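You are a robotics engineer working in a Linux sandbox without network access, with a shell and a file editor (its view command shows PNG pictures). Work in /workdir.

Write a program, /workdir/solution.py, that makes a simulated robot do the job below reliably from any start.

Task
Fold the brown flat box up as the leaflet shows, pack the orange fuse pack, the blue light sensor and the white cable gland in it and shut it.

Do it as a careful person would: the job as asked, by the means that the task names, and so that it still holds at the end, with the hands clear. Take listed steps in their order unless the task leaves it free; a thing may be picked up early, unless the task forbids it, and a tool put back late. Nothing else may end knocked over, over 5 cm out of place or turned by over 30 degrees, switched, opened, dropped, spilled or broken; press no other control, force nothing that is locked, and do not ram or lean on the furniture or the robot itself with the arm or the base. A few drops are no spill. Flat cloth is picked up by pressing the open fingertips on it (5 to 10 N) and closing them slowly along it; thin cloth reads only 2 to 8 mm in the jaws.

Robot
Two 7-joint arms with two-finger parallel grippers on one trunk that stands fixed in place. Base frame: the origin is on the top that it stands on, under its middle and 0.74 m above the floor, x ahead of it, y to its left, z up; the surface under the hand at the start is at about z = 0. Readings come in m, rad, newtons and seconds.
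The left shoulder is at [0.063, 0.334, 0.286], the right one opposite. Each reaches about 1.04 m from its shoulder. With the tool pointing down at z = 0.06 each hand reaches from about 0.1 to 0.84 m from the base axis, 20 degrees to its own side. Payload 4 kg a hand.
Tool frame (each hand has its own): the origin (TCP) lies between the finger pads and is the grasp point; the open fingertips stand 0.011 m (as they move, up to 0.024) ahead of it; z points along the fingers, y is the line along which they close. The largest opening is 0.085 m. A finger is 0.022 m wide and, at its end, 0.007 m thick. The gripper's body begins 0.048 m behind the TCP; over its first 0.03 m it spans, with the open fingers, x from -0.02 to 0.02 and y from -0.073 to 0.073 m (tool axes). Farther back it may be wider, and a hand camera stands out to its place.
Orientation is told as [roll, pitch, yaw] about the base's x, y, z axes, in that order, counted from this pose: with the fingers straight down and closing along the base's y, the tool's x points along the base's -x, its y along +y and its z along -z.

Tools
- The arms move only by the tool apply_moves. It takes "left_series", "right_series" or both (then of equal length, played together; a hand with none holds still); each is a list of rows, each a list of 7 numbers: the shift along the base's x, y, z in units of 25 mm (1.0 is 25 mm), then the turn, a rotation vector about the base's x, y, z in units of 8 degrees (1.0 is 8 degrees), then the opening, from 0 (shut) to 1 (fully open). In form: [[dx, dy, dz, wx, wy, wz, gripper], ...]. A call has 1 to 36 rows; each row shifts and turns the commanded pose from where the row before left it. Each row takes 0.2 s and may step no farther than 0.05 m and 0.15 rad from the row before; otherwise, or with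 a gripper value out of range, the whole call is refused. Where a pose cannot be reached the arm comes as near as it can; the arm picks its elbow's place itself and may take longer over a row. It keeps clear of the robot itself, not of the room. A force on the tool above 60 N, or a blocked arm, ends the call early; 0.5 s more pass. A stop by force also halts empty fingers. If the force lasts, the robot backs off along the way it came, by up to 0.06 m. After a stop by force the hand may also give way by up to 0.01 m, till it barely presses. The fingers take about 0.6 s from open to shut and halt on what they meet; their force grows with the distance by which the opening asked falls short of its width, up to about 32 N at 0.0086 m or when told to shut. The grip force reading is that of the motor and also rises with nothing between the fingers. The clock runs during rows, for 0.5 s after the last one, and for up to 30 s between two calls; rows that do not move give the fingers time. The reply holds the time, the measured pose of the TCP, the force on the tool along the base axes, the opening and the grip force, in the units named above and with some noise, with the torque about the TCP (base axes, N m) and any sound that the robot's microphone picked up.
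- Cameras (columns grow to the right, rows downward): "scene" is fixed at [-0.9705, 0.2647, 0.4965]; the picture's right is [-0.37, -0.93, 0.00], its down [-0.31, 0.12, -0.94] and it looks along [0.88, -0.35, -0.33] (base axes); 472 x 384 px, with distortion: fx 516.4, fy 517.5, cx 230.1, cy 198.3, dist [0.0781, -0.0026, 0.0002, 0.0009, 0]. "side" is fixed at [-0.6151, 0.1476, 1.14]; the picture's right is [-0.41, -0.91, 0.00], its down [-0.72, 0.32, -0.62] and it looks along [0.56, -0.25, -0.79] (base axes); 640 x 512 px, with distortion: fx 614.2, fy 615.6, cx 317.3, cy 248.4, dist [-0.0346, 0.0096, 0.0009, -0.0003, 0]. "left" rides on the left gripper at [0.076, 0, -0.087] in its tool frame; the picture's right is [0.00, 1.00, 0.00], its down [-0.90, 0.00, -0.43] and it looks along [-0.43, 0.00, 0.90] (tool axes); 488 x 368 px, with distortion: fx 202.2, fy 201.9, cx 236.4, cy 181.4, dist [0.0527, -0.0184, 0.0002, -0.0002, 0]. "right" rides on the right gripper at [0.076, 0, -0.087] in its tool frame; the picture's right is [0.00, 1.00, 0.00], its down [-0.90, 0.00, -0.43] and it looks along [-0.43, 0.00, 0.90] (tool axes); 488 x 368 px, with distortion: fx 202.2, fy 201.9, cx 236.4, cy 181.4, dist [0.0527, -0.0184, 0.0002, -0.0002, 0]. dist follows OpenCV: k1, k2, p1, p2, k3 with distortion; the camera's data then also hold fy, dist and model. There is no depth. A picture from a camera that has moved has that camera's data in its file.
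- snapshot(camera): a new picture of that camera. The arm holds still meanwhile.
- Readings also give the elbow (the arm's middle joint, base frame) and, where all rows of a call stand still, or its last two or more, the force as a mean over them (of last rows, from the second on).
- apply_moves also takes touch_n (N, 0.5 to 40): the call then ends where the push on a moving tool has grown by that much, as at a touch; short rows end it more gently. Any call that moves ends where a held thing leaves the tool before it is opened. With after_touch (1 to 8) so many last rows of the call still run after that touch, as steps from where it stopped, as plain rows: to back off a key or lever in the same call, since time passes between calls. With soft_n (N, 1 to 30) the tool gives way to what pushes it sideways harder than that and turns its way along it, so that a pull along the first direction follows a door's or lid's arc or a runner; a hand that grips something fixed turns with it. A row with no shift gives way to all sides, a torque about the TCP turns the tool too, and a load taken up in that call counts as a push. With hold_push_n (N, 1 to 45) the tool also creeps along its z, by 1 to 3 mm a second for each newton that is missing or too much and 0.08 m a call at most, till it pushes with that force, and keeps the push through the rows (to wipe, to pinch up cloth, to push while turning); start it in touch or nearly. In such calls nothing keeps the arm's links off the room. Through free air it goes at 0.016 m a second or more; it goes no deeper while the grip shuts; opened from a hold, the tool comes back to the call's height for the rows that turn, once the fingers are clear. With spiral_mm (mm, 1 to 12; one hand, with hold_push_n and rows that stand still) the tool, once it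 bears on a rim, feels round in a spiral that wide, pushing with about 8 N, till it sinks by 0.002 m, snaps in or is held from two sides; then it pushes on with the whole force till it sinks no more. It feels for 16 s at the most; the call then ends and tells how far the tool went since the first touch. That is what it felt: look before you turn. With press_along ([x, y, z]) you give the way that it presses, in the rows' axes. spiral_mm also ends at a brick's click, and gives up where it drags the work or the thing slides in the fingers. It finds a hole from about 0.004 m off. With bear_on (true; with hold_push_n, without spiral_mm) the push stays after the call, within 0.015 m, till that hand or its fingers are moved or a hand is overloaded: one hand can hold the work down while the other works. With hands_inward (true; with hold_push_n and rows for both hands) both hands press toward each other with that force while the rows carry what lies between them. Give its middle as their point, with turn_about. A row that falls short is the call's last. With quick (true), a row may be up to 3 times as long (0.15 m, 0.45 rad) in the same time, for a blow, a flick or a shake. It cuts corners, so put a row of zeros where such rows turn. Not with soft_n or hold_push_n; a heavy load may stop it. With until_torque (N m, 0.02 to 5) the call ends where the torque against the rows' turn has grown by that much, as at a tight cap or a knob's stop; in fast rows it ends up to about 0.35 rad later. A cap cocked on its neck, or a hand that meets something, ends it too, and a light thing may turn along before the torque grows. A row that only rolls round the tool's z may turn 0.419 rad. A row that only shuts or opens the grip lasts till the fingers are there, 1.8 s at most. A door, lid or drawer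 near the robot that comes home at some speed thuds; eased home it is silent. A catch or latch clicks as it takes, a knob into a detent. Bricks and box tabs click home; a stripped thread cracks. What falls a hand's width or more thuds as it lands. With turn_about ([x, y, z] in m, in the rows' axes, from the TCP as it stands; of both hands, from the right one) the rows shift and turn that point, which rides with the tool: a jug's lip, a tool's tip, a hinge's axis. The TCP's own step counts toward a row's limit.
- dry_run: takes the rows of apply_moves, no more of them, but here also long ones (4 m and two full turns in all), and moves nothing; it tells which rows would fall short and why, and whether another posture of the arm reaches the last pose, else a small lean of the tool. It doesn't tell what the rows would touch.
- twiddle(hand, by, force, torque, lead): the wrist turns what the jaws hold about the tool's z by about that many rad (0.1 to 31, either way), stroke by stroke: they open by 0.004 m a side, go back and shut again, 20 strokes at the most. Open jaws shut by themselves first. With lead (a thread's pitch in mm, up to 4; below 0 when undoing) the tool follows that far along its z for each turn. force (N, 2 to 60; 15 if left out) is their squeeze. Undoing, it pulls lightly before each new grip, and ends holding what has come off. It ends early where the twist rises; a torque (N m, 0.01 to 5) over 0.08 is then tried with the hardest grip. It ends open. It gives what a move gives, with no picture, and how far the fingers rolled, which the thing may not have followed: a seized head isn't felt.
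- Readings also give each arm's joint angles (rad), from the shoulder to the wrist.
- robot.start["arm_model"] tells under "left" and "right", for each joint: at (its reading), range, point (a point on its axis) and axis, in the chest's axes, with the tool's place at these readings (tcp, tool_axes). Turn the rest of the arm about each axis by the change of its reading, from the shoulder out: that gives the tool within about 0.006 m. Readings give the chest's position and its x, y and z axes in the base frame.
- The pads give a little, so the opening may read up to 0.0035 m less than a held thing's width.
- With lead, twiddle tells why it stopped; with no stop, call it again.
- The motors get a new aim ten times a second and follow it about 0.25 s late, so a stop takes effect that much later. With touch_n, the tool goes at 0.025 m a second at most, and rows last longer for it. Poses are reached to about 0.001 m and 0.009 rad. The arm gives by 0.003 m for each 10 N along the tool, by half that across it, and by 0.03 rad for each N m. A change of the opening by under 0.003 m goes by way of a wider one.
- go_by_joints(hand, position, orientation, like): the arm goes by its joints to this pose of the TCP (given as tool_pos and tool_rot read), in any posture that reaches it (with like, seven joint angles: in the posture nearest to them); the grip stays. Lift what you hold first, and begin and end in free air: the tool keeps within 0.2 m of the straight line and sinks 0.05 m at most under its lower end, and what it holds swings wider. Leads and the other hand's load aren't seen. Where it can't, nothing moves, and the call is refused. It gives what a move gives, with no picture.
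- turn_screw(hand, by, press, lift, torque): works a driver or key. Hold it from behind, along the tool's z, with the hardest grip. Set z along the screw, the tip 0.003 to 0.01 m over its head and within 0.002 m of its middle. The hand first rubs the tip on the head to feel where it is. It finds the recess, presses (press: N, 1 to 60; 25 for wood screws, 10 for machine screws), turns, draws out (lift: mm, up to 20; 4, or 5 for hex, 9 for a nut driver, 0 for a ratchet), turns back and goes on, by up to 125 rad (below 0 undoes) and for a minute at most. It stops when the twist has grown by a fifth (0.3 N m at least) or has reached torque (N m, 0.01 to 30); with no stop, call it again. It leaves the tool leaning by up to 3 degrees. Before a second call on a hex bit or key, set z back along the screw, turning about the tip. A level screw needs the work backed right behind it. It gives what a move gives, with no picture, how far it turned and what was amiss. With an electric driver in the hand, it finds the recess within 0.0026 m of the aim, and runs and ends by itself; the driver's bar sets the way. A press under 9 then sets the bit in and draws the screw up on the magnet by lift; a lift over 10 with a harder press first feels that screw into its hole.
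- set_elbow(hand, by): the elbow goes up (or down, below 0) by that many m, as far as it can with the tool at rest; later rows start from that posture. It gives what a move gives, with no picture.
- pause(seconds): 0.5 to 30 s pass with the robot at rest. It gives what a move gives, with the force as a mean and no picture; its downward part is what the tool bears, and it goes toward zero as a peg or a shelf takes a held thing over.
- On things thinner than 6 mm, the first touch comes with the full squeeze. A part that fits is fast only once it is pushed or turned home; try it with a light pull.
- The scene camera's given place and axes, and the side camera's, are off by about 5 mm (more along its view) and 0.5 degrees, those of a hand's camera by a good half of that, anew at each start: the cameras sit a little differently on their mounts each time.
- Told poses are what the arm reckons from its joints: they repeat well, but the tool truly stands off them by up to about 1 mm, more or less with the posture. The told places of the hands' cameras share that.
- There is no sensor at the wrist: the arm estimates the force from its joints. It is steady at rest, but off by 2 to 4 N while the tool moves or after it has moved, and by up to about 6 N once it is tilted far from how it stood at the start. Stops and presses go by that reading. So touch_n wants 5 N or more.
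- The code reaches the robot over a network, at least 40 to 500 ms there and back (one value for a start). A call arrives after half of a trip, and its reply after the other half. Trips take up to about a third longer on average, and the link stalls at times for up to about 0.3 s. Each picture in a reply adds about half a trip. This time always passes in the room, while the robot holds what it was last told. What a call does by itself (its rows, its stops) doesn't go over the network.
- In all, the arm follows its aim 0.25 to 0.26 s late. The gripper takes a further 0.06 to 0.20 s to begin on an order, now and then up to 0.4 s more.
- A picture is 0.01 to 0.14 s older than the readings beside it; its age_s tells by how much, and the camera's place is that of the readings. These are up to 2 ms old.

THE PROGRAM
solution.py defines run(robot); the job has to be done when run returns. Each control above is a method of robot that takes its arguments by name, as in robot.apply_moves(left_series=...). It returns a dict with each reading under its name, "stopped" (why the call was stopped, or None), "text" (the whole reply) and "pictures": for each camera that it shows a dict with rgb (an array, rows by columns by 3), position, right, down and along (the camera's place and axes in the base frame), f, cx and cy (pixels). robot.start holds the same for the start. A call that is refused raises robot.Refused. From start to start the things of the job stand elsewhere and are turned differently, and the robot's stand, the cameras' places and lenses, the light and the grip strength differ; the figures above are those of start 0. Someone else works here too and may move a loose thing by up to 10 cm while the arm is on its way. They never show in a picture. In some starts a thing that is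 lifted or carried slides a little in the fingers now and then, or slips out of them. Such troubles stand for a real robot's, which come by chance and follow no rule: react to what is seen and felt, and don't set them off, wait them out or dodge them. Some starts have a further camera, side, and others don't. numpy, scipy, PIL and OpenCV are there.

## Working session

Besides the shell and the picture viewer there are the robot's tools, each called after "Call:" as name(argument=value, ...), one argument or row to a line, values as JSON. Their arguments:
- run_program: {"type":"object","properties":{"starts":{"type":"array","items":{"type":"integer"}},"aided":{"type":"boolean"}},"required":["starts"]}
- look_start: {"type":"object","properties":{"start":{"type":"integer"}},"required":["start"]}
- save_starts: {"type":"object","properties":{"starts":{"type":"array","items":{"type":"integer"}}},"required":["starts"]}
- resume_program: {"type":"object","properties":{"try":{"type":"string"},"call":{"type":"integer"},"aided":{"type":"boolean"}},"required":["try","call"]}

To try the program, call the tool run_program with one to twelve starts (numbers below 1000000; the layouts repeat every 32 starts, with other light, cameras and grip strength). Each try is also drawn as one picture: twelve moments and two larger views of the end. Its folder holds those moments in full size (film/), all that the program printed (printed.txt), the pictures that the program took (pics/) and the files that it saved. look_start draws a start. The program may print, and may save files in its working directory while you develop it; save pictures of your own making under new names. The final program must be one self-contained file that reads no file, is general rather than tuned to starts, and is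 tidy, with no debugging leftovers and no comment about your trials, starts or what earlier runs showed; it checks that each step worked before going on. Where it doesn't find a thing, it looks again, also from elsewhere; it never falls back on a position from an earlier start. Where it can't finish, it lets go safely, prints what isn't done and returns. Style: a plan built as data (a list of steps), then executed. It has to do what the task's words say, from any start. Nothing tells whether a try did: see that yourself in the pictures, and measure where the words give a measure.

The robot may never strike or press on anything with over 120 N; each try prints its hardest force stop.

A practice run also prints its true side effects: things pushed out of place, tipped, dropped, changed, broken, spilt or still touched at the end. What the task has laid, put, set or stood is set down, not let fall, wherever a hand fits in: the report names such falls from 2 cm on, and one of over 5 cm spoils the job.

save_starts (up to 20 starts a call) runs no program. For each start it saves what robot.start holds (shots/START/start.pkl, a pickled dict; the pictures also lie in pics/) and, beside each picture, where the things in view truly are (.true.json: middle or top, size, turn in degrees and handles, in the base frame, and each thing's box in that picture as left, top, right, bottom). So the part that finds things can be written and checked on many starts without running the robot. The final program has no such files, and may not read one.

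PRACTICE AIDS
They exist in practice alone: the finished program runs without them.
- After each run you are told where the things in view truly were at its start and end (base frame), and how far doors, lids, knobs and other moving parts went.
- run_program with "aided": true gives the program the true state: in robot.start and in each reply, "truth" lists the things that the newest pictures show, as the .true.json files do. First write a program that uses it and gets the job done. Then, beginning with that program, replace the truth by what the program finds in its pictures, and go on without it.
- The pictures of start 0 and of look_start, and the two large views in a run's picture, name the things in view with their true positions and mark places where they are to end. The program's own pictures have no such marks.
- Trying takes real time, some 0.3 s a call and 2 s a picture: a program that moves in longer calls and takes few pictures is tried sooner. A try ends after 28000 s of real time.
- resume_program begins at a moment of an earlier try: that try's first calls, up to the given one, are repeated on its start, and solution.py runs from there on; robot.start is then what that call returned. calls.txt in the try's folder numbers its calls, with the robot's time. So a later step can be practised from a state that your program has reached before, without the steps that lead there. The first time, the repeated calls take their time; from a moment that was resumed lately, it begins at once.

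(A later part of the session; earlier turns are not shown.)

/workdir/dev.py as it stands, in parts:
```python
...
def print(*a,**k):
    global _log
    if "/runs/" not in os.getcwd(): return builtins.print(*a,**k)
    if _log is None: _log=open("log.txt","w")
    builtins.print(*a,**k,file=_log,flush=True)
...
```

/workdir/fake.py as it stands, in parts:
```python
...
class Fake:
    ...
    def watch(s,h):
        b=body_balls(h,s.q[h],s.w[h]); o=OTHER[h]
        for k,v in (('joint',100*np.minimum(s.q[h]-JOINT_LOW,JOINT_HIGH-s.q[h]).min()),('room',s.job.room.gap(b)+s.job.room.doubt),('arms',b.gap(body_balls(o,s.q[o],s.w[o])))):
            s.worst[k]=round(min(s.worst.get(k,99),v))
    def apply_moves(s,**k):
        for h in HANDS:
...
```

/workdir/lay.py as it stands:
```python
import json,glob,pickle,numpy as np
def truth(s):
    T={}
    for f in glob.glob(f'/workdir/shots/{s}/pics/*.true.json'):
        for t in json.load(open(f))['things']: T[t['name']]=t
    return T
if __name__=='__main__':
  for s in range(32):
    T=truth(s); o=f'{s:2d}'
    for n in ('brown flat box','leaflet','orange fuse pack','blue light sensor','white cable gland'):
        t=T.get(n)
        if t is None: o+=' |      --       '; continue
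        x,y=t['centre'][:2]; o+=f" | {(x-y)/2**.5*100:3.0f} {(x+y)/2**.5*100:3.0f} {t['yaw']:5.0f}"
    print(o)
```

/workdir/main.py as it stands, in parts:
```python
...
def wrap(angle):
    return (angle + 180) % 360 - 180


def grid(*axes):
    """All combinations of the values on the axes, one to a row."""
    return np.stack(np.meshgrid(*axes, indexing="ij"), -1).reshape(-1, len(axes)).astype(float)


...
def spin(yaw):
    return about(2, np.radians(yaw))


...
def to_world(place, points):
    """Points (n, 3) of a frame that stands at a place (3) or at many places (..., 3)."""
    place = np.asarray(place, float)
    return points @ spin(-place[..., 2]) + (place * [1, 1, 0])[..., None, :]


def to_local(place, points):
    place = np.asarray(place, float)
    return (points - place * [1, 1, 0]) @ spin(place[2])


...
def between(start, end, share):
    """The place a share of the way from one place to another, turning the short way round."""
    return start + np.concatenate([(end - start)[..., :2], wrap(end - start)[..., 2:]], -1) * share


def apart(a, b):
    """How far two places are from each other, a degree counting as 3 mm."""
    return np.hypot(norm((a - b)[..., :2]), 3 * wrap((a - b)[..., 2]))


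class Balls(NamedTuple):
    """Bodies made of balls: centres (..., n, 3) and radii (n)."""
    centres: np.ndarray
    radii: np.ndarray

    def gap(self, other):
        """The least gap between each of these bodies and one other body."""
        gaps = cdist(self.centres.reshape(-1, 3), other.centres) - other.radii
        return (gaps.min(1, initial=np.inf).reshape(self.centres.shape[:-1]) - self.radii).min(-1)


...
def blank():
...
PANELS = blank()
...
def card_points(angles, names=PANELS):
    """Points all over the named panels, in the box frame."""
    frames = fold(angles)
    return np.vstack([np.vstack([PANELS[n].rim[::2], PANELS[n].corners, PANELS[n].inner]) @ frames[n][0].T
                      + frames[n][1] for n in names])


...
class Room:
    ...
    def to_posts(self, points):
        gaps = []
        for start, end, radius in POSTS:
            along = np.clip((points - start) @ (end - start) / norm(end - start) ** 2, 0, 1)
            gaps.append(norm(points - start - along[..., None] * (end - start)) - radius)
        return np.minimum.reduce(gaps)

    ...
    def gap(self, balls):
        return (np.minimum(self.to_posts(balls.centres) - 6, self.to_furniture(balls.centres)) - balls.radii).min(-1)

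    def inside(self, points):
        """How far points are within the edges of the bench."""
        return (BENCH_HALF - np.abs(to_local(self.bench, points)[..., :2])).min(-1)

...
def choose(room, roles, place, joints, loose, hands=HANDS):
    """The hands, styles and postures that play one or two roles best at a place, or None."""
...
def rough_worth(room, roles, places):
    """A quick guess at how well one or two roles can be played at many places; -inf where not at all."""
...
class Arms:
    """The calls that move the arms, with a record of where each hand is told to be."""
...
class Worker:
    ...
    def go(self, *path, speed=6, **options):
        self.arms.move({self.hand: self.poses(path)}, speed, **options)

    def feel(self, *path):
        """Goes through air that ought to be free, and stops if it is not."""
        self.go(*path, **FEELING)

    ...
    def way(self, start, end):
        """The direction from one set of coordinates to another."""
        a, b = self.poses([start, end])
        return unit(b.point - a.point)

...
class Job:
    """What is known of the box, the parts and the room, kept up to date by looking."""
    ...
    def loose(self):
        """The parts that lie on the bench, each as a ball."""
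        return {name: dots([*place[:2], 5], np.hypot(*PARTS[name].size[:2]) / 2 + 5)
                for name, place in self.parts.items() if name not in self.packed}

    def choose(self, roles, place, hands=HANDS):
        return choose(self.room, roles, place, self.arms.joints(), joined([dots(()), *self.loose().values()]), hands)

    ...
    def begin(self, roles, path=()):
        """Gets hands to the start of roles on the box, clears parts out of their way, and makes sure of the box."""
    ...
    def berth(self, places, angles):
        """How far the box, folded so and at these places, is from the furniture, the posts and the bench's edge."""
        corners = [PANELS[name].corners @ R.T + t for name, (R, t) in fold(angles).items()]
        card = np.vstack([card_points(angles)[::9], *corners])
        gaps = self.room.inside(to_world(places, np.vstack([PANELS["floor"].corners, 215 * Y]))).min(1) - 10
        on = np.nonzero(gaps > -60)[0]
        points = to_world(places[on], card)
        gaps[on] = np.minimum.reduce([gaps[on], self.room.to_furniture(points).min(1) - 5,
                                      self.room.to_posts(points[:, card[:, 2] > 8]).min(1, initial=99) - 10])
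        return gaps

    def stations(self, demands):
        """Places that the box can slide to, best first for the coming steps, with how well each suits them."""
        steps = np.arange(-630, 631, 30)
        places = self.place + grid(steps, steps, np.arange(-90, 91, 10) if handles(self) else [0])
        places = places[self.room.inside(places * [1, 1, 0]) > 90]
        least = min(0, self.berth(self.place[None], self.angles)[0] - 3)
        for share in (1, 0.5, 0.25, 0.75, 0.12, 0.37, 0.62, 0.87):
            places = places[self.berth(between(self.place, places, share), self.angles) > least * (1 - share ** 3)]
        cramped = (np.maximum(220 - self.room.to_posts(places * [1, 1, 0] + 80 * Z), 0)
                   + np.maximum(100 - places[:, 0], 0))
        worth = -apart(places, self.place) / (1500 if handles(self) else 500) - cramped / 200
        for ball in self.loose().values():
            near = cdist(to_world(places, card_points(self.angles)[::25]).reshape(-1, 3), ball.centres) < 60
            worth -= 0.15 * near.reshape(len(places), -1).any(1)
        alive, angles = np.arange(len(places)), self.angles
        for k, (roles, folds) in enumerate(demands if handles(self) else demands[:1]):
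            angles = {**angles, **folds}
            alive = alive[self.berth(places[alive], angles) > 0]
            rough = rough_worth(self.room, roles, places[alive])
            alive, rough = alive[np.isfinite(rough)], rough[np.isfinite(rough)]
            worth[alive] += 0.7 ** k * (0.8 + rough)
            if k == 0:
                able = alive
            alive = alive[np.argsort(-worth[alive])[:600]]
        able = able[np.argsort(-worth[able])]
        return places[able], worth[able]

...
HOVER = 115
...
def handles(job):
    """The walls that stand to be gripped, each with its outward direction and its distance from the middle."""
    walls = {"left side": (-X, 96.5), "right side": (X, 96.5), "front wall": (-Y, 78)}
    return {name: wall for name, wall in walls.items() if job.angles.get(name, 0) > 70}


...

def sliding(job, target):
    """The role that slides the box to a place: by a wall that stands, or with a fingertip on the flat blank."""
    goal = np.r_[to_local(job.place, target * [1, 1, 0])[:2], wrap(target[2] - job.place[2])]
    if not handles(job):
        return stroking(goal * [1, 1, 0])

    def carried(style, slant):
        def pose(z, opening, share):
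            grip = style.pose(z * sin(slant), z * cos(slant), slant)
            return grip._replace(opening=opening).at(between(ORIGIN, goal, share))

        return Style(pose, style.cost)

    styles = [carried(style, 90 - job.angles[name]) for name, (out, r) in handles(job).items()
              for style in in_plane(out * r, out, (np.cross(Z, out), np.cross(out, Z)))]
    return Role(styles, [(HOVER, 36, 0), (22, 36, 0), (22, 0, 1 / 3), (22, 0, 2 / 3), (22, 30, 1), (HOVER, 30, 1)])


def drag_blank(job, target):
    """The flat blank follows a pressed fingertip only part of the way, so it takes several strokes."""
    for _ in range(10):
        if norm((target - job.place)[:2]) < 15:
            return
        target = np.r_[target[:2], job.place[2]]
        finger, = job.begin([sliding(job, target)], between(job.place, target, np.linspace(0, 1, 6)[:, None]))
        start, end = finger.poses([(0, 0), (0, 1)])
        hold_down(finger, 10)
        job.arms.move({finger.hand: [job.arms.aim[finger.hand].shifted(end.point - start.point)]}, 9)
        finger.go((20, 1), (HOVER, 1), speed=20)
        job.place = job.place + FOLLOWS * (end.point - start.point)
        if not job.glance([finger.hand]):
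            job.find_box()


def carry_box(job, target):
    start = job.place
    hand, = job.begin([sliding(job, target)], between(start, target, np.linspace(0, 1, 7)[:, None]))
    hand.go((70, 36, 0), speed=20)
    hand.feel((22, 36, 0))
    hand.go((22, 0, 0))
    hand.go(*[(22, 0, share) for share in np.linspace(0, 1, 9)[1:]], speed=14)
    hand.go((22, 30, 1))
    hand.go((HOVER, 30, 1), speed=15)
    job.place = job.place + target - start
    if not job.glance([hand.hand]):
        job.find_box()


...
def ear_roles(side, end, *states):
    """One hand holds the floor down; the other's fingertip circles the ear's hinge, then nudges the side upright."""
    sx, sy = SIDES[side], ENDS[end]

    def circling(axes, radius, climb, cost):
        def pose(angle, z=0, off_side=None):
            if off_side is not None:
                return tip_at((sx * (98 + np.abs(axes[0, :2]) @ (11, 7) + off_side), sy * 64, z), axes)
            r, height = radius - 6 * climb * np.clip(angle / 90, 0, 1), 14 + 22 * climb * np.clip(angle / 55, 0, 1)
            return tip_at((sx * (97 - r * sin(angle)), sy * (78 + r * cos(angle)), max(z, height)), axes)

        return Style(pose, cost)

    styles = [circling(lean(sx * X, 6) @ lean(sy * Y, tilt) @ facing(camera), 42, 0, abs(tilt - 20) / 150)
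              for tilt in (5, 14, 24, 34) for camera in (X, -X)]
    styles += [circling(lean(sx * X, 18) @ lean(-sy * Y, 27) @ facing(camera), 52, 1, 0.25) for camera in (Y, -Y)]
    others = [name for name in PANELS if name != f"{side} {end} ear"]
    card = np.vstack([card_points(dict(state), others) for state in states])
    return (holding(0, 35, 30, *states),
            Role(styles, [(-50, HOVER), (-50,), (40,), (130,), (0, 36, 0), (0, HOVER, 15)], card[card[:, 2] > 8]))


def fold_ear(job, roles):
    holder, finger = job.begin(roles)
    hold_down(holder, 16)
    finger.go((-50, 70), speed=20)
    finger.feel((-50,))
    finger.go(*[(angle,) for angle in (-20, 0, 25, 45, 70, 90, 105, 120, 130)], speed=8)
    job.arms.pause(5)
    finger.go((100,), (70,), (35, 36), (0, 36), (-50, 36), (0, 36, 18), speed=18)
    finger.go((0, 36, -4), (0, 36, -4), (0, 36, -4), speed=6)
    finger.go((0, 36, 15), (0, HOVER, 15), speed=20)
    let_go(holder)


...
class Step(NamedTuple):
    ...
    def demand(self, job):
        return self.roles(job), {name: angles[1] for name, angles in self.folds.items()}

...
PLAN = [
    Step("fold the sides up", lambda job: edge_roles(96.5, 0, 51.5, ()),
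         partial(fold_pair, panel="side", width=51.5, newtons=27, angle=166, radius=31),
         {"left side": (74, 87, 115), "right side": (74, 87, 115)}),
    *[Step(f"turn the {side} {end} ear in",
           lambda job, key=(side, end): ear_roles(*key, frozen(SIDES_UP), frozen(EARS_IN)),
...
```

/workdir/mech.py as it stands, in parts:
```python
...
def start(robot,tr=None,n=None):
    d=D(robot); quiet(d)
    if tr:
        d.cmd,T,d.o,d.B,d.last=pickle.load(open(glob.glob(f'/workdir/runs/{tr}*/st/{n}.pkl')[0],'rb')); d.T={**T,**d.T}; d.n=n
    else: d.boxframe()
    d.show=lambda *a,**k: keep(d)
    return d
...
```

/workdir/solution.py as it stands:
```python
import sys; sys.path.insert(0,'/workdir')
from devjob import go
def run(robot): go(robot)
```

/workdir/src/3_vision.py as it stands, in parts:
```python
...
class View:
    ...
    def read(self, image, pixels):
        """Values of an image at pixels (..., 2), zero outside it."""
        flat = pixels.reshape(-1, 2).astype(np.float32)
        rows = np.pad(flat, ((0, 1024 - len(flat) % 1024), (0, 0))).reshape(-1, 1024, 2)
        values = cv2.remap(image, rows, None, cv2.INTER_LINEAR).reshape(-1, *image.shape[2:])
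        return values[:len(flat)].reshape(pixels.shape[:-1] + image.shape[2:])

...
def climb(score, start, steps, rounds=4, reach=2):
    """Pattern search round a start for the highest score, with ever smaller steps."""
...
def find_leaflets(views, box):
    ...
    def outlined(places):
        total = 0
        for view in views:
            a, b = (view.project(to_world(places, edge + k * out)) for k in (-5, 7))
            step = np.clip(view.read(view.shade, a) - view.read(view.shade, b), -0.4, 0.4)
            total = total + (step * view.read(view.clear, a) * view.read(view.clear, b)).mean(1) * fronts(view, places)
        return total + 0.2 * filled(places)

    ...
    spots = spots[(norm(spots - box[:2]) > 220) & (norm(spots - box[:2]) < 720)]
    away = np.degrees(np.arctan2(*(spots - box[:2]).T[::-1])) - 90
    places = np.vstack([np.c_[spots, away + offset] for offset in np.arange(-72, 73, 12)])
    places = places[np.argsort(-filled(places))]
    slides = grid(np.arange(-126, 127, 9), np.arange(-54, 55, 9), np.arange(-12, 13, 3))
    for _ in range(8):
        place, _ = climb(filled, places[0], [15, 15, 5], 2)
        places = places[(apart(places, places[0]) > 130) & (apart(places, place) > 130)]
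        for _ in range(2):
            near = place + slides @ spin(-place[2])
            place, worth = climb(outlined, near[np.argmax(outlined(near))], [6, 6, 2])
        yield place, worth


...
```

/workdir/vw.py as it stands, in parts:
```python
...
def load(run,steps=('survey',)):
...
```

```bash
cd /workdir && python3 - <<'E'
p='src/3_vision.py'; s=open(p).read()
s=s.replace('''        for _ in range(2):
            near = place + slides @ spin(-place[2])
            place, worth = climb(outlined, near[np.argmax(outlined(near))], [6, 6, 2])
        yield place, worth
''','''        near = place + slides @ spin(-place[2])
        yield climb(outlined, near[np.argmax(outlined(near))], [6, 6, 2])
''')
open(p,'w').write(s)

p='src/6_job.py'; s=open(p).read()
s=s.replace('''        gaps = self.room.inside(to_world(places, np.vstack([PANELS["floor"].corners, 215 * Y]))).min(1) - 10
''','''        lying = np.vstack([PANELS["floor"].corners, (110 if "back wall" in angles else 215) * Y])
        gaps = self.room.inside(to_world(places, lying)).min(1) - 10
''')
old=s[s.index("    def stations(self, demands):"):]
new='''    def slides(self, start):
        """The places that the box can slide straight to from a start; the flat blank cannot be turned."""
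        steps = np.arange(-630, 631, 30)
        places = start + grid(steps, steps, np.arange(-90, 91, 10) if handles(self) else [0])
        places = places[self.room.inside(places * [1, 1, 0]) > 90]
        least = min(0, self.berth(start[None], self.angles)[0] - 3)
        for share in (1, 0.5, 0.25, 0.75, 0.12, 0.37, 0.62, 0.87):
            places = places[self.berth(between(start, places, share), self.angles) > least * (1 - share ** 3)]
        for shunned in self.shunned:
            places = places[apart(places, shunned) > 60]
        return places[apart(places, start) > 20]

    def stations(self, start, demands):
        """The places one slide from a start that may suit the next step, the best for the coming steps first."""
        places = self.slides(start)
        cramped = (np.maximum(220 - self.room.to_posts(places * [1, 1, 0] + 80 * Z), 0)
                   + np.maximum(100 - places[:, 0], 0))
        worth = -apart(places, start) / (1500 if handles(self) else 500) - cramped / 200
        outlines = Balls(to_world(places, card_points(self.angles)[::25]), 25)
        for ball in self.loose().values():
            worth -= 0.15 * (outlines.gap(ball) < 0)
        alive, angles = np.arange(len(places)), self.angles
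        for k, (roles, folds) in enumerate(demands if handles(self) else demands[:1]):
            angles = {**angles, **folds}
            alive = alive[self.berth(places[alive], angles) > 0]
            rough = rough_worth(self.room, roles, places[alive])
            alive, rough = alive[np.isfinite(rough)], rough[np.isfinite(rough)]
            worth[alive] += 0.7 ** k * (0.8 + rough)
            if k == 0:
                able = alive
            alive = alive[np.argsort(-worth[alive])[:600]]
        return places[able[np.argsort(-worth[able])]]

    def best_station(self, start, demands, ease=0):
        """A place that a hand can slide the box to and where the next step has more than some ease, or None."""
        best = None
        for place in spread_out(self.stations(start, demands), 45, 25):
            there = self.choose(demands[0][0], place)
            if there and there.ease > ease and self.choose([sliding(self, start, place)], start):
                best, ease = place, there.ease
            if ease > 0.45:
                break
        return best

    def detour(self, demands):
        """Two slides, by way of a roomy place, to where the next step can be done; none if there are no such."""
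        places = self.slides(self.place)
        for via in spread_out(places[np.argsort(-self.berth(places, self.angles))], 110, 12):
            if self.choose([sliding(self, self.place, via)], self.place):
                if (goal := self.best_station(via, demands)) is not None:
                    return [via, goal]
        return []

    def settle(self, demands, move_anyway=False):
        """Slides the box to a better place, unless the hands can do the next step well where it is."""
        roles, folds = demands[0]
        if move_anyway:
            self.shunned.append(self.place)
        here = self.berth(self.place[None], {**self.angles, **folds})[0] > -8 and self.choose(roles, self.place)
        stay = here and not move_anyway
        if stay and here.ease > 0.3:
            return
        goal = self.best_station(self.place, demands, here.ease + 0.1 if stay else 0)
        for goal in [goal] if goal is not None else [] if here else self.detour(demands):
            self.shunned.append(goal)
            (carry_box if handles(self) else drag_blank)(self, goal)
            self.shunned.pop()
'''
s=s.replace(old,new)
open(p,'w').write(s)

p='src/1_geometry.py'; s=open(p).read()
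s=s.replace("class Balls(NamedTuple):",'''def spread_out(places, distance, most):
    """The first few of some places, but for those that are near an earlier one."""
    for _ in range(most):
        if len(places):
            yield places[0]
            places = places[apart(places, places[0]) > distance]


class Balls(NamedTuple):''')
open(p,'w').write(s)

p='src/7_steps.py'; s=open(p).read()
s=s.replace('''def sliding(job, target):
    """The role that slides the box to a place: by a wall that stands, or with a fingertip on the flat blank."""
    goal = np.r_[to_local(job.place, target * [1, 1, 0])[:2], wrap(target[2] - job.place[2])]''','''def sliding(job, start, target):
    """The role that slides the box to a place: by a wall that stands, or with a fingertip on the flat blank."""
    goal = np.r_[to_local(start, target * [1, 1, 0])[:2], wrap(target[2] - start[2])]''')
s=s.replace('''        target = np.r_[target[:2], job.place[2]]
        finger, = job.begin([sliding(job, target)], between(job.place, target, np.linspace(0, 1, 6)[:, None]))
''','''        way = between(job.place, np.r_[target[:2], job.place[2]], np.linspace(0, 1, 6)[:, None])
        finger, = job.begin([sliding(job, way[0], way[-1])], way)
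''')
s=s.replace("job.begin([sliding(job, target)], between(start","job.begin([sliding(job, start, target)], between(start")
s=s.replace("[(-50, HOVER), (-50,), (40,), (130,)","[(-68, HOVER), (-68,), (40,), (130,)")
s=s.replace('''    finger.go((-50, 70), speed=20)
    finger.feel((-50,))
    finger.go(*[(angle,) for angle in (-20, 0,''','''    finger.go((-68, 70), speed=20)
    finger.feel((-68,))
    finger.go(*[(angle,) for angle in (-45, -20, 0,''')
open(p,'w').write(s)
E
./build; cat > d104.py <<'E'
import pickle,main,time
from main import *
np.set_printoptions(precision=2,suppress=True,linewidth=200)
S=pickle.load(open('runs/071_start104/st/462.pkl','rb'))
job=Job.__new__(Job); job.__dict__.update(S['job']); job.arms=Arms.__new__(Arms); job.arms.__dict__.update(S['arms']); job.room.dead_ends=[]; job.shunned=[]
dem=[PLAN[15].demand(job)]
t=time.time(); print(len(job.stations(job.place,dem)),job.best_station(job.place,dem),time.time()-t)
t=time.time(); print(job.detour(dem),time.time()-t)
E
OMP_NUM_THREADS=1 python3 d104.py
```

```text
16 [124.18 142.37 -91.12] 2.408674955368042
[array([ 124.18,  142.37, -141.12]), array([124.18, 142.37, -91.12])] 2.40822172164917
```

```bash
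cd /workdir && sed -i 's/(110 if "back wall" in angles else 215)/(140 if "back wall" in angles else 215)/' src/6_job.py && ./build && OMP_NUM_THREADS=1 python3 d104.py && (OMP_NUM_THREADS=1 timeout 560 python3 fake.py 5 8 21 0 4 > f_a.txt 2>&1 & OMP_NUM_THREADS=1 timeout 560 python3 fake.py 22 31 25 13 16 > f_b.txt 2>&1; wait; cat f_a.txt f_b.txt)
```

```text
11 [124.18 142.37 -91.12] 2.5639281272888184
[array([ 124.18,  142.37, -141.12]), array([124.18, 142.37, -91.12])] 2.370528221130371
5 OK {'park': 7, 'slide': 7, 'ease': np.float64(0.28)} {'joint': 6, 'room': 13, 'arms': 14} t=1125 cpu=72
8 OK {'park': 3, 'slide': 8, 'ease': np.float64(0.49)} {'joint': 6, 'room': 24, 'arms': 5} t=1035 cpu=75
21 OK {'park': 1, 'slide': 4, 'ease': np.float64(0.57)} {'joint': 20, 'room': 32, 'arms': 4} t=801 cpu=51
0 OK {'park': 3, 'slide': 5, 'ease': np.float64(0.9)} {'joint': 21, 'room': 36, 'arms': 11} t=870 cpu=85
4 OK {'park': 2, 'slide': 2, 'ease': np.float64(0.5)} {'joint': 17, 'room': 25, 'arms': 9} t=778 cpu=39
22 OK {'park': 3, 'slide': 3, 'ease': np.float64(0.42)} {'joint': 6, 'room': 26, 'arms': 10} t=886 cpu=49
31 OK {'park': 2, 'slide': 2, 'ease': np.float64(0.56)} {'joint': 12, 'room': 28, 'arms': 2} t=816 cpu=64
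25 OK {'park': 1, 'slide': 3, 'ease': np.float64(0.82)} {'joint': 19, 'room': 45, 'arms': 24} t=774 cpu=44
13 OK {'park': 2, 'slide': 5, 'ease': np.float64(0.79)} {'joint': 15, 'room': 29, 'arms': 10} t=848 cpu=74
16 OK {'park': 1, 'slide': 2, 'ease': np.float64(0.89)} {'joint': 27, 'room': -6, 'arms': 12} t=735 cpu=39
```

```bash
cd /workdir && python3 - <<'E'
s=open('fake.py').read()
s=s.replace("            s.worst[k]=round(min(s.worst.get(k,99),v))","            s.worst[k]=round(min(s.worst.get(k,99),v))\n            if v<0: print('   NEG',k,round(v),h,[f.name+':'+str(f.lineno) for f in traceback.extract_stack()[-7:-1]],flush=True)")
open('fake.py','w').write(s)
E
(OMP_NUM_THREADS=1 timeout 560 python3 fake.py 16 16 1 2 3 6 7 9 10 11 > f_a.txt 2>&1 & OMP_NUM_THREADS=1 timeout 560 python3 fake.py 12 14 15 17 18 19 20 23 24 26  > f_b.txt 2>&1; wait; cat f_a.txt f_b.txt | cut -c1-200)
```

```text
   NEG room -6 left ['bring:60', 'bring:1294', 'open_to:1157', 'move:1113', 'call:1088', 'apply_moves:31']
16 OK {'park': 1, 'slide': 2, 'ease': np.float64(0.89)} {'joint': 27, 'room': -6, 'arms': 12} t=735 cpu=39
   NEG room -6 left ['bring:60', 'bring:1294', 'open_to:1157', 'move:1113', 'call:1088', 'apply_moves:31']
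16 OK {'park': 1, 'slide': 2, 'ease': np.float64(0.89)} {'joint': 27, 'room': -6, 'arms': 12} t=737 cpu=40
1 OK {'park': 2, 'slide': 5, 'ease': np.float64(0.73)} {'joint': 28, 'room': 36, 'arms': 28} t=831 cpu=68
2 OK {'park': 2, 'slide': 3, 'ease': np.float64(0.88)} {'joint': 23, 'room': 29, 'arms': 24} t=797 cpu=54
3 OK {'park': 0, 'slide': 3, 'ease': np.float64(0.46)} {'joint': 22, 'room': 32, 'arms': 22} t=768 cpu=66
6 OK {'park': 1, 'slide': 3, 'ease': np.float64(0.71)} {'joint': 27, 'room': 26, 'arms': 24} t=775 cpu=47
7 OK {'park': 2, 'slide': 3, 'ease': np.float64(0.54)} {'joint': 26, 'room': 26, 'arms': 1} t=803 cpu=42
9 OK {'park': 3, 'slide': 4, 'ease': np.float64(0.32)} {'joint': 22, 'room': 41, 'arms': 21} t=835 cpu=46
10 OK {'park': 3, 'slide': 2, 'ease': np.float64(0.3)} {'joint': 14, 'room': 23, 'arms': 19} t=799 cpu=44
11 OK {'park': 2, 'slide': 4, 'ease': np.float64(0.78)} {'joint': 26, 'room': 27, 'arms': 10} t=813 cpu=65
12 OK {'park': 2, 'slide': 3, 'ease': np.float64(0.3)} {'joint': 13, 'room': 26, 'arms': 10} t=798 cpu=65
14 OK {'park': 1, 'slide': 3, 'ease': np.float64(0.71)} {'joint': 22, 'room': 44, 'arms': 9} t=762 cpu=50
15 OK {'park': 1, 'slide': 3, 'ease': np.float64(0.74)} {'joint': 29, 'room': 43, 'arms': 13} t=765 cpu=55
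17 OK {'park': 2, 'slide': 3, 'ease': np.float64(0.8)} {'joint': 23, 'room': 29, 'arms': 24} t=809 cpu=58
18 OK {'park': 1, 'slide': 2, 'ease': np.float64(0.33)} {'joint': 14, 'room': 23, 'arms': 25} t=753 cpu=45
19 OK {'park': 2, 'slide': 3, 'ease': np.float64(0.33)} {'joint': 14, 'room': 29, 'arms': 19} t=777 cpu=49
20 OK {'park': 2, 'slide': 4, 'ease': np.float64(0.68)} {'joint': 20, 'room': 47, 'arms': 15} t=808 cpu=53
23 OK {'park': 2, 'slide': 3, 'ease': np.float64(0.75)} {'joint': 24, 'room': 40, 'arms': 24} t=781 cpu=42
24 OK {'park': 1, 'slide': 4, 'ease': np.float64(0.79)} {'joint': 24, 'room': 46, 'arms': 24} t=787 cpu=50
26 OK {'park': 1, 'slide': 4, 'ease': np.float64(0.56)} {'joint': 23, 'room': 29, 'arms': 13} t=792 cpu=65
```

```bash
cd /workdir && python3 unused.py; awk 'length>120' main.py; cp main.py main_072.py; cp main.py solution.py
```

```text
unused def run
```

Call:
run_program(
  starts=[160,161,162,163,164,165,166,167,168,169,170,171],
)

```text
start 160: the program ran to its end; ended at 1087 s after 459 calls; force stops 0; side effects: none; picture: runs/072_start160/film.png
truly, at the start (base frame, m): brown flat box middle [0.148, -0.138, 0.002], turned 80.0 degrees; orange fuse pack middle [0.448, -0.462, 0.009], turned -142.0 degrees; brown flat box inside top [0.146, -0.138, 0.003], turned 80.0 degrees; blue light sensor middle [0.272, -0.449, 0.009], turned -65.0 degrees; white cable gland middle [0.348, -0.423, 0.01], turned -54.0 degrees; leaflet middle [0.39, 0.096, 0.133], turned -47.0 degrees; brown flat box inner wall middle [0.31, -0.166, 0.002], turned to -0.0 degrees (shut 90.0, open 0.0); brown flat box wall top middle [0.282, -0.161, 0.002], turned to -0.0 degrees (shut 90.0, open 0.0); brown flat box right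 front ear middle [0.274, -0.036, 0.002], turned to -0.0 degrees (shut 90.0, open 0.0); brown flat box front wall middle [0.253, -0.156, 0.002], turned to -0.0 degrees (shut 90.0, open 0.0); brown flat box left front ear middle [0.233, -0.277, 0.002], turned to -0.0 degrees (shut 90.0, open 0.0); brown flat box right side middle [0.168, -0.018, 0.002], turned to 0.0 degrees (shut 90.0, open 0.0)
truly, at the end (base frame, m): brown flat box middle [0.417, -0.268, 0.002], turned 54.0 degrees; orange fuse pack middle [0.397, -0.305, 0.012], turned -126.0 degrees; brown flat box inside top [0.415, -0.267, 0.003], turned 54.0 degrees; blue light sensor middle [0.442, -0.242, 0.012], turned -126.0 degrees; white cable gland middle [0.388, -0.245, 0.013], turned -35.0 degrees; brown flat box wall top middle [0.48, -0.314, 0.053], turned to 88.0 degrees (shut 90.0, open 0.0); brown flat box front wall middle [0.483, -0.316, 0.027], turned to 89.4 degrees (shut 90.0, open 0.0); brown flat box inner wall middle [0.477, -0.311, 0.028], turned to 91.2 degrees (shut 90.0, open 0.0); brown flat box lid middle [0.411, -0.264, 0.049], turned to 94.7 degrees (shut 90.0, open 0.0); brown flat box lid flap middle [0.474, -0.309, 0.025], turned to 85.1 degrees (shut 90.0, open 0.0); brown flat box back wall middle [0.35, -0.219, 0.027], turned to 87.7 degrees (shut 90.0, open 0.0); brown flat box right front ear middle [0.52, -0.259, 0.027], turned to 89.6 degrees (shut 90.0, open 0.0); brown flat box left front ear middle [0.441, -0.368, 0.027], turned to 89.6 degrees (shut 90.0, open 0.0); brown flat box right back ear middle [0.393, -0.167, 0.027], turned to 89.5 degrees (shut 90.0, open 0.0); brown flat box left back ear middle [0.313, -0.277, 0.027], turned to 89.5 degrees (shut 90.0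, open 0.0); brown flat box left lid wing middle [0.361, -0.337, 0.03], turned to 98.8 degrees (shut 90.0, open 0.0)
truly, parts that move: brown flat box inner wall turns from 90 (shut) to 0 (open) degrees: -0 at the start, -0 to 109.5 on the way, 91.2 at the end; brown flat box wall top turns from 90 (shut) to 0 (open) degrees: -0 at the start, -0 to 98.1 on the way, 88 at the end; brown flat box right front ear turns from 90 (shut) to 0 (open) degrees: -0 at the start, -41.1 to 150.2 on the way, 89.6 at the end; brown flat box front wall turns from 90 (shut) to 0 (open) degrees: -0 at the start, -0.3 to 90.6 on the way, 89.4 at the end; brown flat box left front ear turns from 90 (shut) to 0 (open) degrees: -0 at the start, -53.9 to 145.9 on the way, 89.6 at the end; brown flat box right side turns from 90 (shut) to 0 (open) degrees: 0 at the start, 0 to 152.1 on the way, 89.7 at the end; brown flat box back wall turns from 90 (shut) to 0 (open) degrees: -0 at the start, -0.2 to 90.5 on the way, 87.7 at the end; brown flat box left side turns from 90 (shut) to 0 (open) degrees: 0 at the start, 0 to 155.7 on the way, 89.8 at the end
done: fold the sides up
done: turn the left back ear in
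done: turn the right back ear in
done: turn the left front ear in
done: turn the right front ear in
done: crease the front wall
done: roll the inner wall in and lock its tabs
done: see that the left back ear is still in
done: see that the right back ear is still in
done: fold the lid's wings
done: fold the lid's flap
done: fold the back wall up
done: pack the orange fuse pack
done: pack the blue light sensor
done: pack the white cable gland
done: shut the lid

start 161: the program ran to its end; ended at 902 s after 436 calls; force stops 0; side effects: none; picture: runs/072_start161/film.png
truly, at the start (base frame, m): brown flat box middle [0.217, -0.406, 0.002], turned 42.0 degrees; orange fuse pack middle [0.401, -0.614, 0.009], turned 144.0 degrees; brown flat box inside top [0.216, -0.404, 0.003], turned 42.0 degrees; blue light sensor middle [0.43, -0.51, 0.009], turned -157.0 degrees; white cable gland middle [0.586, -0.514, 0.01], turned -26.0 degrees; leaflet middle [0.585, -0.146, 0.133], turned -40.0 degrees; brown flat box inner wall middle [0.327, -0.528, 0.002], turned to -0.0 degrees (shut 90.0, open 0.0); brown flat box wall top middle [0.308, -0.507, 0.002], turned to -0.0 degrees (shut 90.0, open 0.0); brown flat box front wall middle [0.289, -0.486, 0.002], turned to -0.0 degrees (shut 90.0, open 0.0); brown flat box right front ear middle [0.38, -0.404, 0.002], turned to -0.0 degrees (shut 90.0, open 0.0); brown flat box left front ear middle [0.198, -0.567, 0.002], turned to -0.0 degrees (shut 90.0, open 0.0); brown flat box right side middle [0.308, -0.324, 0.002], turned to 0.0 degrees (shut 90.0, open 0.0); brown flat box left side middle [0.126, -0.487, 0.002], turned to -0.0 degrees (shut 90.0, open 0.0); brown flat box back wall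 middle [0.146, -0.326, 0.002], turned to -0.0 degrees (shut 90.0, open 0.0); brown flat box right back ear middle [0.237, -0.245, 0.002], turned to 0.0 degrees (shut 90.0, open 0.0)
truly, at the end (base frame, m): brown flat box middle [0.328, -0.406, 0.002], turned 10.0 degrees; orange fuse pack middle [0.291, -0.419, 0.012], turned -170.0 degrees; brown flat box inside top [0.328, -0.404, 0.003], turned 10.0 degrees; blue light sensor middle [0.361, -0.4, 0.012], turned -170.0 degrees; white cable gland middle [0.322, -0.371, 0.013], turned -78.0 degrees; brown flat box wall top middle [0.341, -0.483, 0.053], turned to 86.6 degrees (shut 90.0, open 0.0); brown flat box front wall middle [0.342, -0.486, 0.027], turned to 89.4 degrees (shut 90.0, open 0.0); brown flat box inner wall middle [0.341, -0.479, 0.028], turned to 92.6 degrees (shut 90.0, open 0.0); brown flat box lid middle [0.327, -0.4, 0.049], turned to 93.5 degrees (shut 90.0, open 0.0); brown flat box lid flap middle [0.34, -0.475, 0.025], turned to 86.5 degrees (shut 90.0, open 0.0); brown flat box back wall middle [0.314, -0.325, 0.027], turned to 89.0 degrees (shut 90.0, open 0.0); brown flat box left front ear middle [0.275, -0.494, 0.027], turned to 89.6 degrees (shut 90.0, open 0.0); brown flat box right front ear middle [0.408, -0.472, 0.027], turned to 89.6 degrees (shut 90.0, open 0.0); brown flat box left back ear middle [0.248, -0.34, 0.027], turned to 89.6 degrees (shut 90.0, open 0.0); brown flat box right back ear middle [0.382, -0.317, 0.027], turned to 89.5 degrees (shut 90.0, open 0.0); brown flat box left lid wing middle [0.239, -0.417, 0.03], turned to 97.6 degrees (shut 90.0, open 0.0)
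truly, parts that move: brown flat box inner wall turns from 90 (shut) to 0 (open) degrees: -0 at the start, -0 to 106.5 on the way, 92.6 at the end; brown flat box wall top turns from 90 (shut) to 0 (open) degrees: -0 at the start, -0 to 98.1 on the way, 86.6 at the end; brown flat box front wall turns from 90 (shut) to 0 (open) degrees: -0 at the start, -0.1 to 91.3 on the way, 89.4 at the end; brown flat box right front ear turns from 90 (shut) to 0 (open) degrees: -0 at the start, -23.7 to 149.1 on the way, 89.6 at the end; brown flat box left front ear turns from 90 (shut) to 0 (open) degrees: -0 at the start, -27.3 to 146.2 on the way, 89.6 at the end; brown flat box right side turns from 90 (shut) to 0 (open) degrees: 0 at the start, 0 to 146.7 on the way, 89 at the end; brown flat box left side turns from 90 (shut) to 0 (open) degrees: -0 at the start, -0 to 147.9 on the way, 90.2 at the end; brown flat box back wall turns from 90 (shut) to 0 (open) degrees: -0 at the start, -0.1 to 90.5 on the way, 89 at the end
done: fold the sides up
done: turn the left back ear in
done: turn the right back ear in
done: turn the left front ear in
done: turn the right front ear in
done: crease the front wall
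done: roll the inner wall in and lock its tabs
done: see that the left back ear is still in
done: see that the right back ear is still in
done: fold the lid's wings
done: fold the lid's flap
done: fold the back wall up
done: pack the orange fuse pack
moving the blue light sensor: stopped in row 9 (right hand): the held thing left the tool; the commanded pose is now the measured one
done: pack the blue light sensor
done: pack the white cable gland
done: shut the lid

start 162: the program ran to its end; ended at 909 s after 416 calls; force stops 0; side effects: none; picture: runs/072_start162/film.png
truly, at the start (base frame, m): brown flat box middle [0.296, -0.373, 0.002], turned 41.0 degrees; orange fuse pack middle [0.434, -0.719, 0.009], turned 135.0 degrees; brown flat box inside top [0.295, -0.372, 0.003], turned 41.0 degrees; blue light sensor middle [0.637, -0.531, 0.009], turned -9.0 degrees; white cable gland middle [0.514, -0.445, 0.01], turned 10.0 degrees; leaflet middle [0.411, -0.048, 0.133], turned -38.0 degrees; brown flat box inner wall middle [0.403, -0.498, 0.002], turned to -0.0 degrees (shut 90.0, open 0.0); brown flat box wall top middle [0.385, -0.477, 0.002], turned to -0.0 degrees (shut 90.0, open 0.0); brown flat box front wall middle [0.366, -0.455, 0.002], turned to -0.0 degrees (shut 90.0, open 0.0); brown flat box left front ear middle [0.273, -0.534, 0.002], turned to -0.0 degrees (shut 90.0, open 0.0); brown flat box right front ear middle [0.459, -0.376, 0.002], turned to -0.0 degrees (shut 90.0, open 0.0); brown flat box right back ear middle [0.32, -0.213, 0.002], turned to 0.0 degrees (shut 90.0, open 0.0); brown flat box right side middle [0.389, -0.294, 0.002], turned to 0.0 degrees (shut 90.0, open 0.0); brown flat box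 right lid wing middle [0.243, -0.139, 0.002], turned to 0.0 degrees (shut 90.0, open 0.0); brown flat box left side middle [0.203, -0.453, 0.002], turned to 0.0 degrees (shut 90.0, open 0.0); brown flat box back wall middle [0.226, -0.292, 0.002], turned to -0.0 degrees (shut 90.0, open 0.0)
truly, at the end (base frame, m): brown flat box middle [0.401, -0.355, 0.002], turned 38.0 degrees; orange fuse pack middle [0.369, -0.385, 0.012], turned 38.0 degrees; brown flat box inside top [0.4, -0.354, 0.003], turned 38.0 degrees; blue light sensor middle [0.427, -0.337, 0.012], turned -141.0 degrees; white cable gland middle [0.377, -0.326, 0.013], turned -53.0 degrees; brown flat box wall top middle [0.45, -0.417, 0.053], turned to 86.1 degrees (shut 90.0, open 0.0); brown flat box front wall middle [0.452, -0.42, 0.027], turned to 89.4 degrees (shut 90.0, open 0.0); brown flat box inner wall middle [0.448, -0.414, 0.028], turned to 93.1 degrees (shut 90.0, open 0.0); brown flat box lid middle [0.397, -0.35, 0.05], turned to 94.3 degrees (shut 90.0, open 0.0); brown flat box lid flap middle [0.445, -0.411, 0.026], turned to 85.4 degrees (shut 90.0, open 0.0); brown flat box back wall middle [0.35, -0.291, 0.027], turned to 87.7 degrees (shut 90.0, open 0.0); brown flat box left front ear middle [0.397, -0.459, 0.027], turned to 89.6 degrees (shut 90.0, open 0.0); brown flat box right front ear middle [0.503, -0.376, 0.027], turned to 89.6 degrees (shut 90.0, open 0.0); brown flat box left back ear middle [0.299, -0.336, 0.027], turned to 89.6 degrees (shut 90.0, open 0.0); brown flat box right back ear middle [0.407, -0.252, 0.027], turned to 89.5 degrees (shut 90.0, open 0.0); brown flat box left lid wing middle [0.329, -0.407, 0.03], turned to 98.3 degrees (shut 90.0, open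 0.0)
truly, parts that move: brown flat box inner wall turns from 90 (shut) to 0 (open) degrees: -0 at the start, -0 to 108.7 on the way, 93.1 at the end; brown flat box wall top turns from 90 (shut) to 0 (open) degrees: -0 at the start, -0 to 98.3 on the way, 86.1 at the end; brown flat box front wall turns from 90 (shut) to 0 (open) degrees: -0 at the start, -0.1 to 90.7 on the way, 89.4 at the end; brown flat box left front ear turns from 90 (shut) to 0 (open) degrees: -0 at the start, -46.6 to 148 on the way, 89.6 at the end; brown flat box right front ear turns from 90 (shut) to 0 (open) degrees: -0 at the start, -27.8 to 149.9 on the way, 89.6 at the end; brown flat box right back ear turns from 90 (shut) to 0 (open) degrees: 0 at the start, -27.9 to 145.6 on the way, 89.5 at the end; brown flat box right side turns from 90 (shut) to 0 (open) degrees: 0 at the start, 0 to 148.4 on the way, 89.1 at the end; brown flat box right lid wing turns from 90 (shut) to 0 (open) degrees: 0 at the start, -0.1 to 168.4 on the way, 98.6 at the end
done: fold the sides up
done: turn the left back ear in
done: turn the right back ear in
done: turn the left front ear in
done: turn the right front ear in
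done: crease the front wall
done: roll the inner wall in and lock its tabs
done: see that the left back ear is still in
done: see that the right back ear is still in
done: fold the lid's wings
done: fold the lid's flap
done: fold the back wall up
moving the orange fuse pack: the fingers are empty
done: pack the orange fuse pack
done: pack the blue light sensor
done: pack the white cable gland
done: shut the lid

start 163: the program ran to its end; ended at 944 s after 384 calls; force stops 0; side effects: none; picture: runs/072_start163/film.png
truly, at the start (base frame, m): brown flat box middle [0.32, -0.283, 0.002], turned 70.0 degrees; orange fuse pack middle [0.241, -0.525, 0.009], turned -79.0 degrees; brown flat box inside top [0.318, -0.283, 0.003], turned 70.0 degrees; blue light sensor middle [0.439, -0.61, 0.009], turned -159.0 degrees; white cable gland middle [0.485, -0.511, 0.01], turned -52.0 degrees; leaflet middle [0.451, -0.013, 0.133], turned -32.0 degrees; brown flat box left front ear middle [0.379, -0.435, 0.002], turned to -0.0 degrees (shut 90.0, open 0.0); brown flat box inner wall middle [0.475, -0.339, 0.002], turned to -0.0 degrees (shut 90.0, open 0.0); brown flat box wall top middle [0.448, -0.329, 0.002], turned to -0.0 degrees (shut 90.0, open 0.0); brown flat box right front ear middle [0.462, -0.205, 0.002], turned to -0.0 degrees (shut 90.0, open 0.0); brown flat box right side middle [0.361, -0.168, 0.002], turned to 0.0 degrees (shut 90.0, open 0.0); brown flat box front wall middle [0.421, -0.32, 0.002], turned to -0.0 degrees (shut 90.0, open 0.0); brown flat box left side middle [0.278, -0.398, 0.002], turned to 0.0 degrees (shut 90.0, open 0.0); brown flat box right back ear middle [0.261, -0.132, 0.002], turned to 0.0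 degrees (shut 90.0, open 0.0); brown flat box left back ear middle [0.178, -0.362, 0.002], turned to 0.0 degrees (shut 90.0, open 0.0); brown flat box back wall middle [0.219, -0.247, 0.002], turned to -0.0 degrees (shut 90.0, open 0.0)
truly, at the end (base frame, m): brown flat box middle [0.453, -0.304, 0.002], turned 38.0 degrees; orange fuse pack middle [0.422, -0.334, 0.012], turned -142.0 degrees; brown flat box inside top [0.452, -0.303, 0.003], turned 38.0 degrees; blue light sensor middle [0.479, -0.288, 0.012], turned -142.0 degrees; white cable gland middle [0.434, -0.27, 0.013], turned -52.0 degrees; brown flat box wall top middle [0.502, -0.366, 0.053], turned to 86.6 degrees (shut 90.0, open 0.0); brown flat box front wall middle [0.504, -0.368, 0.027], turned to 89.4 degrees (shut 90.0, open 0.0); brown flat box inner wall middle [0.499, -0.363, 0.028], turned to 92.5 degrees (shut 90.0, open 0.0); brown flat box lid middle [0.448, -0.299, 0.049], turned to 94.8 degrees (shut 90.0, open 0.0); brown flat box lid flap middle [0.496, -0.359, 0.025], turned to 85.0 degrees (shut 90.0, open 0.0); brown flat box back wall middle [0.401, -0.239, 0.027], turned to 87.7 degrees (shut 90.0, open 0.0); brown flat box left front ear middle [0.449, -0.407, 0.027], turned to 89.6 degrees (shut 90.0, open 0.0); brown flat box right front ear middle [0.554, -0.324, 0.027], turned to 89.6 degrees (shut 90.0, open 0.0); brown flat box left back ear middle [0.351, -0.285, 0.027], turned to 89.5 degrees (shut 90.0, open 0.0); brown flat box right back ear middle [0.457, -0.2, 0.027], turned to 89.5 degrees (shut 90.0, open 0.0); brown flat box left lid wing middle [0.38, -0.356, 0.03], turned to 99.2 degrees (shut 90.0, open 0.0)
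truly, parts that move: brown flat box left front ear turns from 90 (shut) to 0 (open) degrees: -0 at the start, -57.7 to 149.1 on the way, 89.6 at the end; brown flat box inner wall turns from 90 (shut) to 0 (open) degrees: -0 at the start, -0 to 109.3 on the way, 92.5 at the end; brown flat box wall top turns from 90 (shut) to 0 (open) degrees: -0 at the start, -0 to 97.9 on the way, 86.6 at the end; brown flat box right front ear turns from 90 (shut) to 0 (open) degrees: -0 at the start, -35.8 to 148.2 on the way, 89.6 at the end; brown flat box right side turns from 90 (shut) to 0 (open) degrees: 0 at the start, 0 to 150.6 on the way, 89.8 at the end; brown flat box front wall turns from 90 (shut) to 0 (open) degrees: -0 at the start, -0.1 to 90.6 on the way, 89.4 at the end; brown flat box left side turns from 90 (shut) to 0 (open) degrees: 0 at the start, 0 to 156.9 on the way, 89.9 at the end; brown flat box right back ear turns from 90 (shut) to 0 (open) degrees: 0 at the start, -36.2 to 150.5 on the way, 89.5 at the end
done: fold the sides up
done: turn the left back ear in
done: turn the right back ear in
done: turn the left front ear in
done: turn the right front ear in
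done: crease the front wall
done: roll the inner wall in and lock its tabs
done: see that the left back ear is still in
done: see that the right back ear is still in
done: fold the lid's wings
done: fold the lid's flap
done: fold the back wall up
moving the orange fuse pack: the fingers are empty
done: pack the orange fuse pack
done: pack the blue light sensor
done: pack the white cable gland
done: shut the lid

start 164: the program ran to its end; ended at 865 s after 401 calls; force stops 0; side effects: none; picture: runs/072_start164/film.png
truly, at the start (base frame, m): brown flat box middle [0.288, -0.399, 0.002], turned 79.0 degrees; orange fuse pack middle [0.414, -0.663, 0.009], turned 160.0 degrees; brown flat box inside top [0.287, -0.399, 0.003], turned 79.0 degrees; blue light sensor middle [0.535, -0.418, 0.009], turned 75.0 degrees; white cable gland middle [0.476, -0.554, 0.01], turned 7.0 degrees; leaflet middle [0.49, -0.08, 0.133], turned -62.0 degrees; brown flat box left front ear middle [0.37, -0.54, 0.002], turned to -0.0 degrees (shut 90.0, open 0.0); brown flat box left side middle [0.264, -0.519, 0.002], turned to 0.0 degrees (shut 90.0, open 0.0); brown flat box wall top middle [0.422, -0.426, 0.002], turned to -0.0 degrees (shut 90.0, open 0.0); brown flat box inner wall middle [0.45, -0.432, 0.002], turned to -0.0 degrees (shut 90.0, open 0.0); brown flat box front wall middle [0.394, -0.42, 0.002], turned to -0.0 degrees (shut 90.0, open 0.0); brown flat box right side middle [0.312, -0.279, 0.002], turned to 0.0 degrees (shut 90.0, open 0.0); brown flat box right front ear middle [0.418, -0.301, 0.002], turned to -0.0 degrees (shut 90.0, open 0.0); brown flat box left back ear middle [0.16, -0.498, 0.002], turned to 0.0 degrees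 (shut 90.0, open 0.0); brown flat box right back ear middle [0.208, -0.258, 0.002], turned to 0.0 degrees (shut 90.0, open 0.0); brown flat box back wall middle [0.183, -0.378, 0.002], turned to -0.0 degrees (shut 90.0, open 0.0)
truly, at the end (base frame, m): brown flat box middle [0.367, -0.478, 0.002], turned 170.0 degrees; orange fuse pack middle [0.411, -0.482, 0.012], turned 171.0 degrees; brown flat box inside top [0.367, -0.48, 0.003], turned 170.0 degrees; blue light sensor middle [0.339, -0.464, 0.012], turned 168.0 degrees; white cable gland middle [0.386, -0.52, 0.013], turned 69.0 degrees; brown flat box wall top middle [0.381, -0.401, 0.053], turned to 88.5 degrees (shut 90.0, open 0.0); brown flat box front wall middle [0.381, -0.398, 0.027], turned to 89.4 degrees (shut 90.0, open 0.0); brown flat box inner wall middle [0.38, -0.405, 0.028], turned to 90.6 degrees (shut 90.0, open 0.0); brown flat box lid middle [0.366, -0.485, 0.049], turned to 94.7 degrees (shut 90.0, open 0.0); brown flat box lid flap middle [0.379, -0.409, 0.025], turned to 85.0 degrees (shut 90.0, open 0.0); brown flat box back wall middle [0.353, -0.56, 0.027], turned to 87.7 degrees (shut 90.0, open 0.0); brown flat box right front ear middle [0.315, -0.39, 0.027], turned to 89.6 degrees (shut 90.0, open 0.0); brown flat box left front ear middle [0.447, -0.413, 0.027], turned to 89.6 degrees (shut 90.0, open 0.0); brown flat box right back ear middle [0.287, -0.544, 0.027], turned to 89.5 degrees (shut 90.0, open 0.0); brown flat box left back ear middle [0.421, -0.567, 0.027], turned to 89.5 degrees (shut 90.0, open 0.0); brown flat box right lid wing middle [0.279, -0.468, 0.03], turned to 97.9 degrees (shut 90.0, open 0.0)
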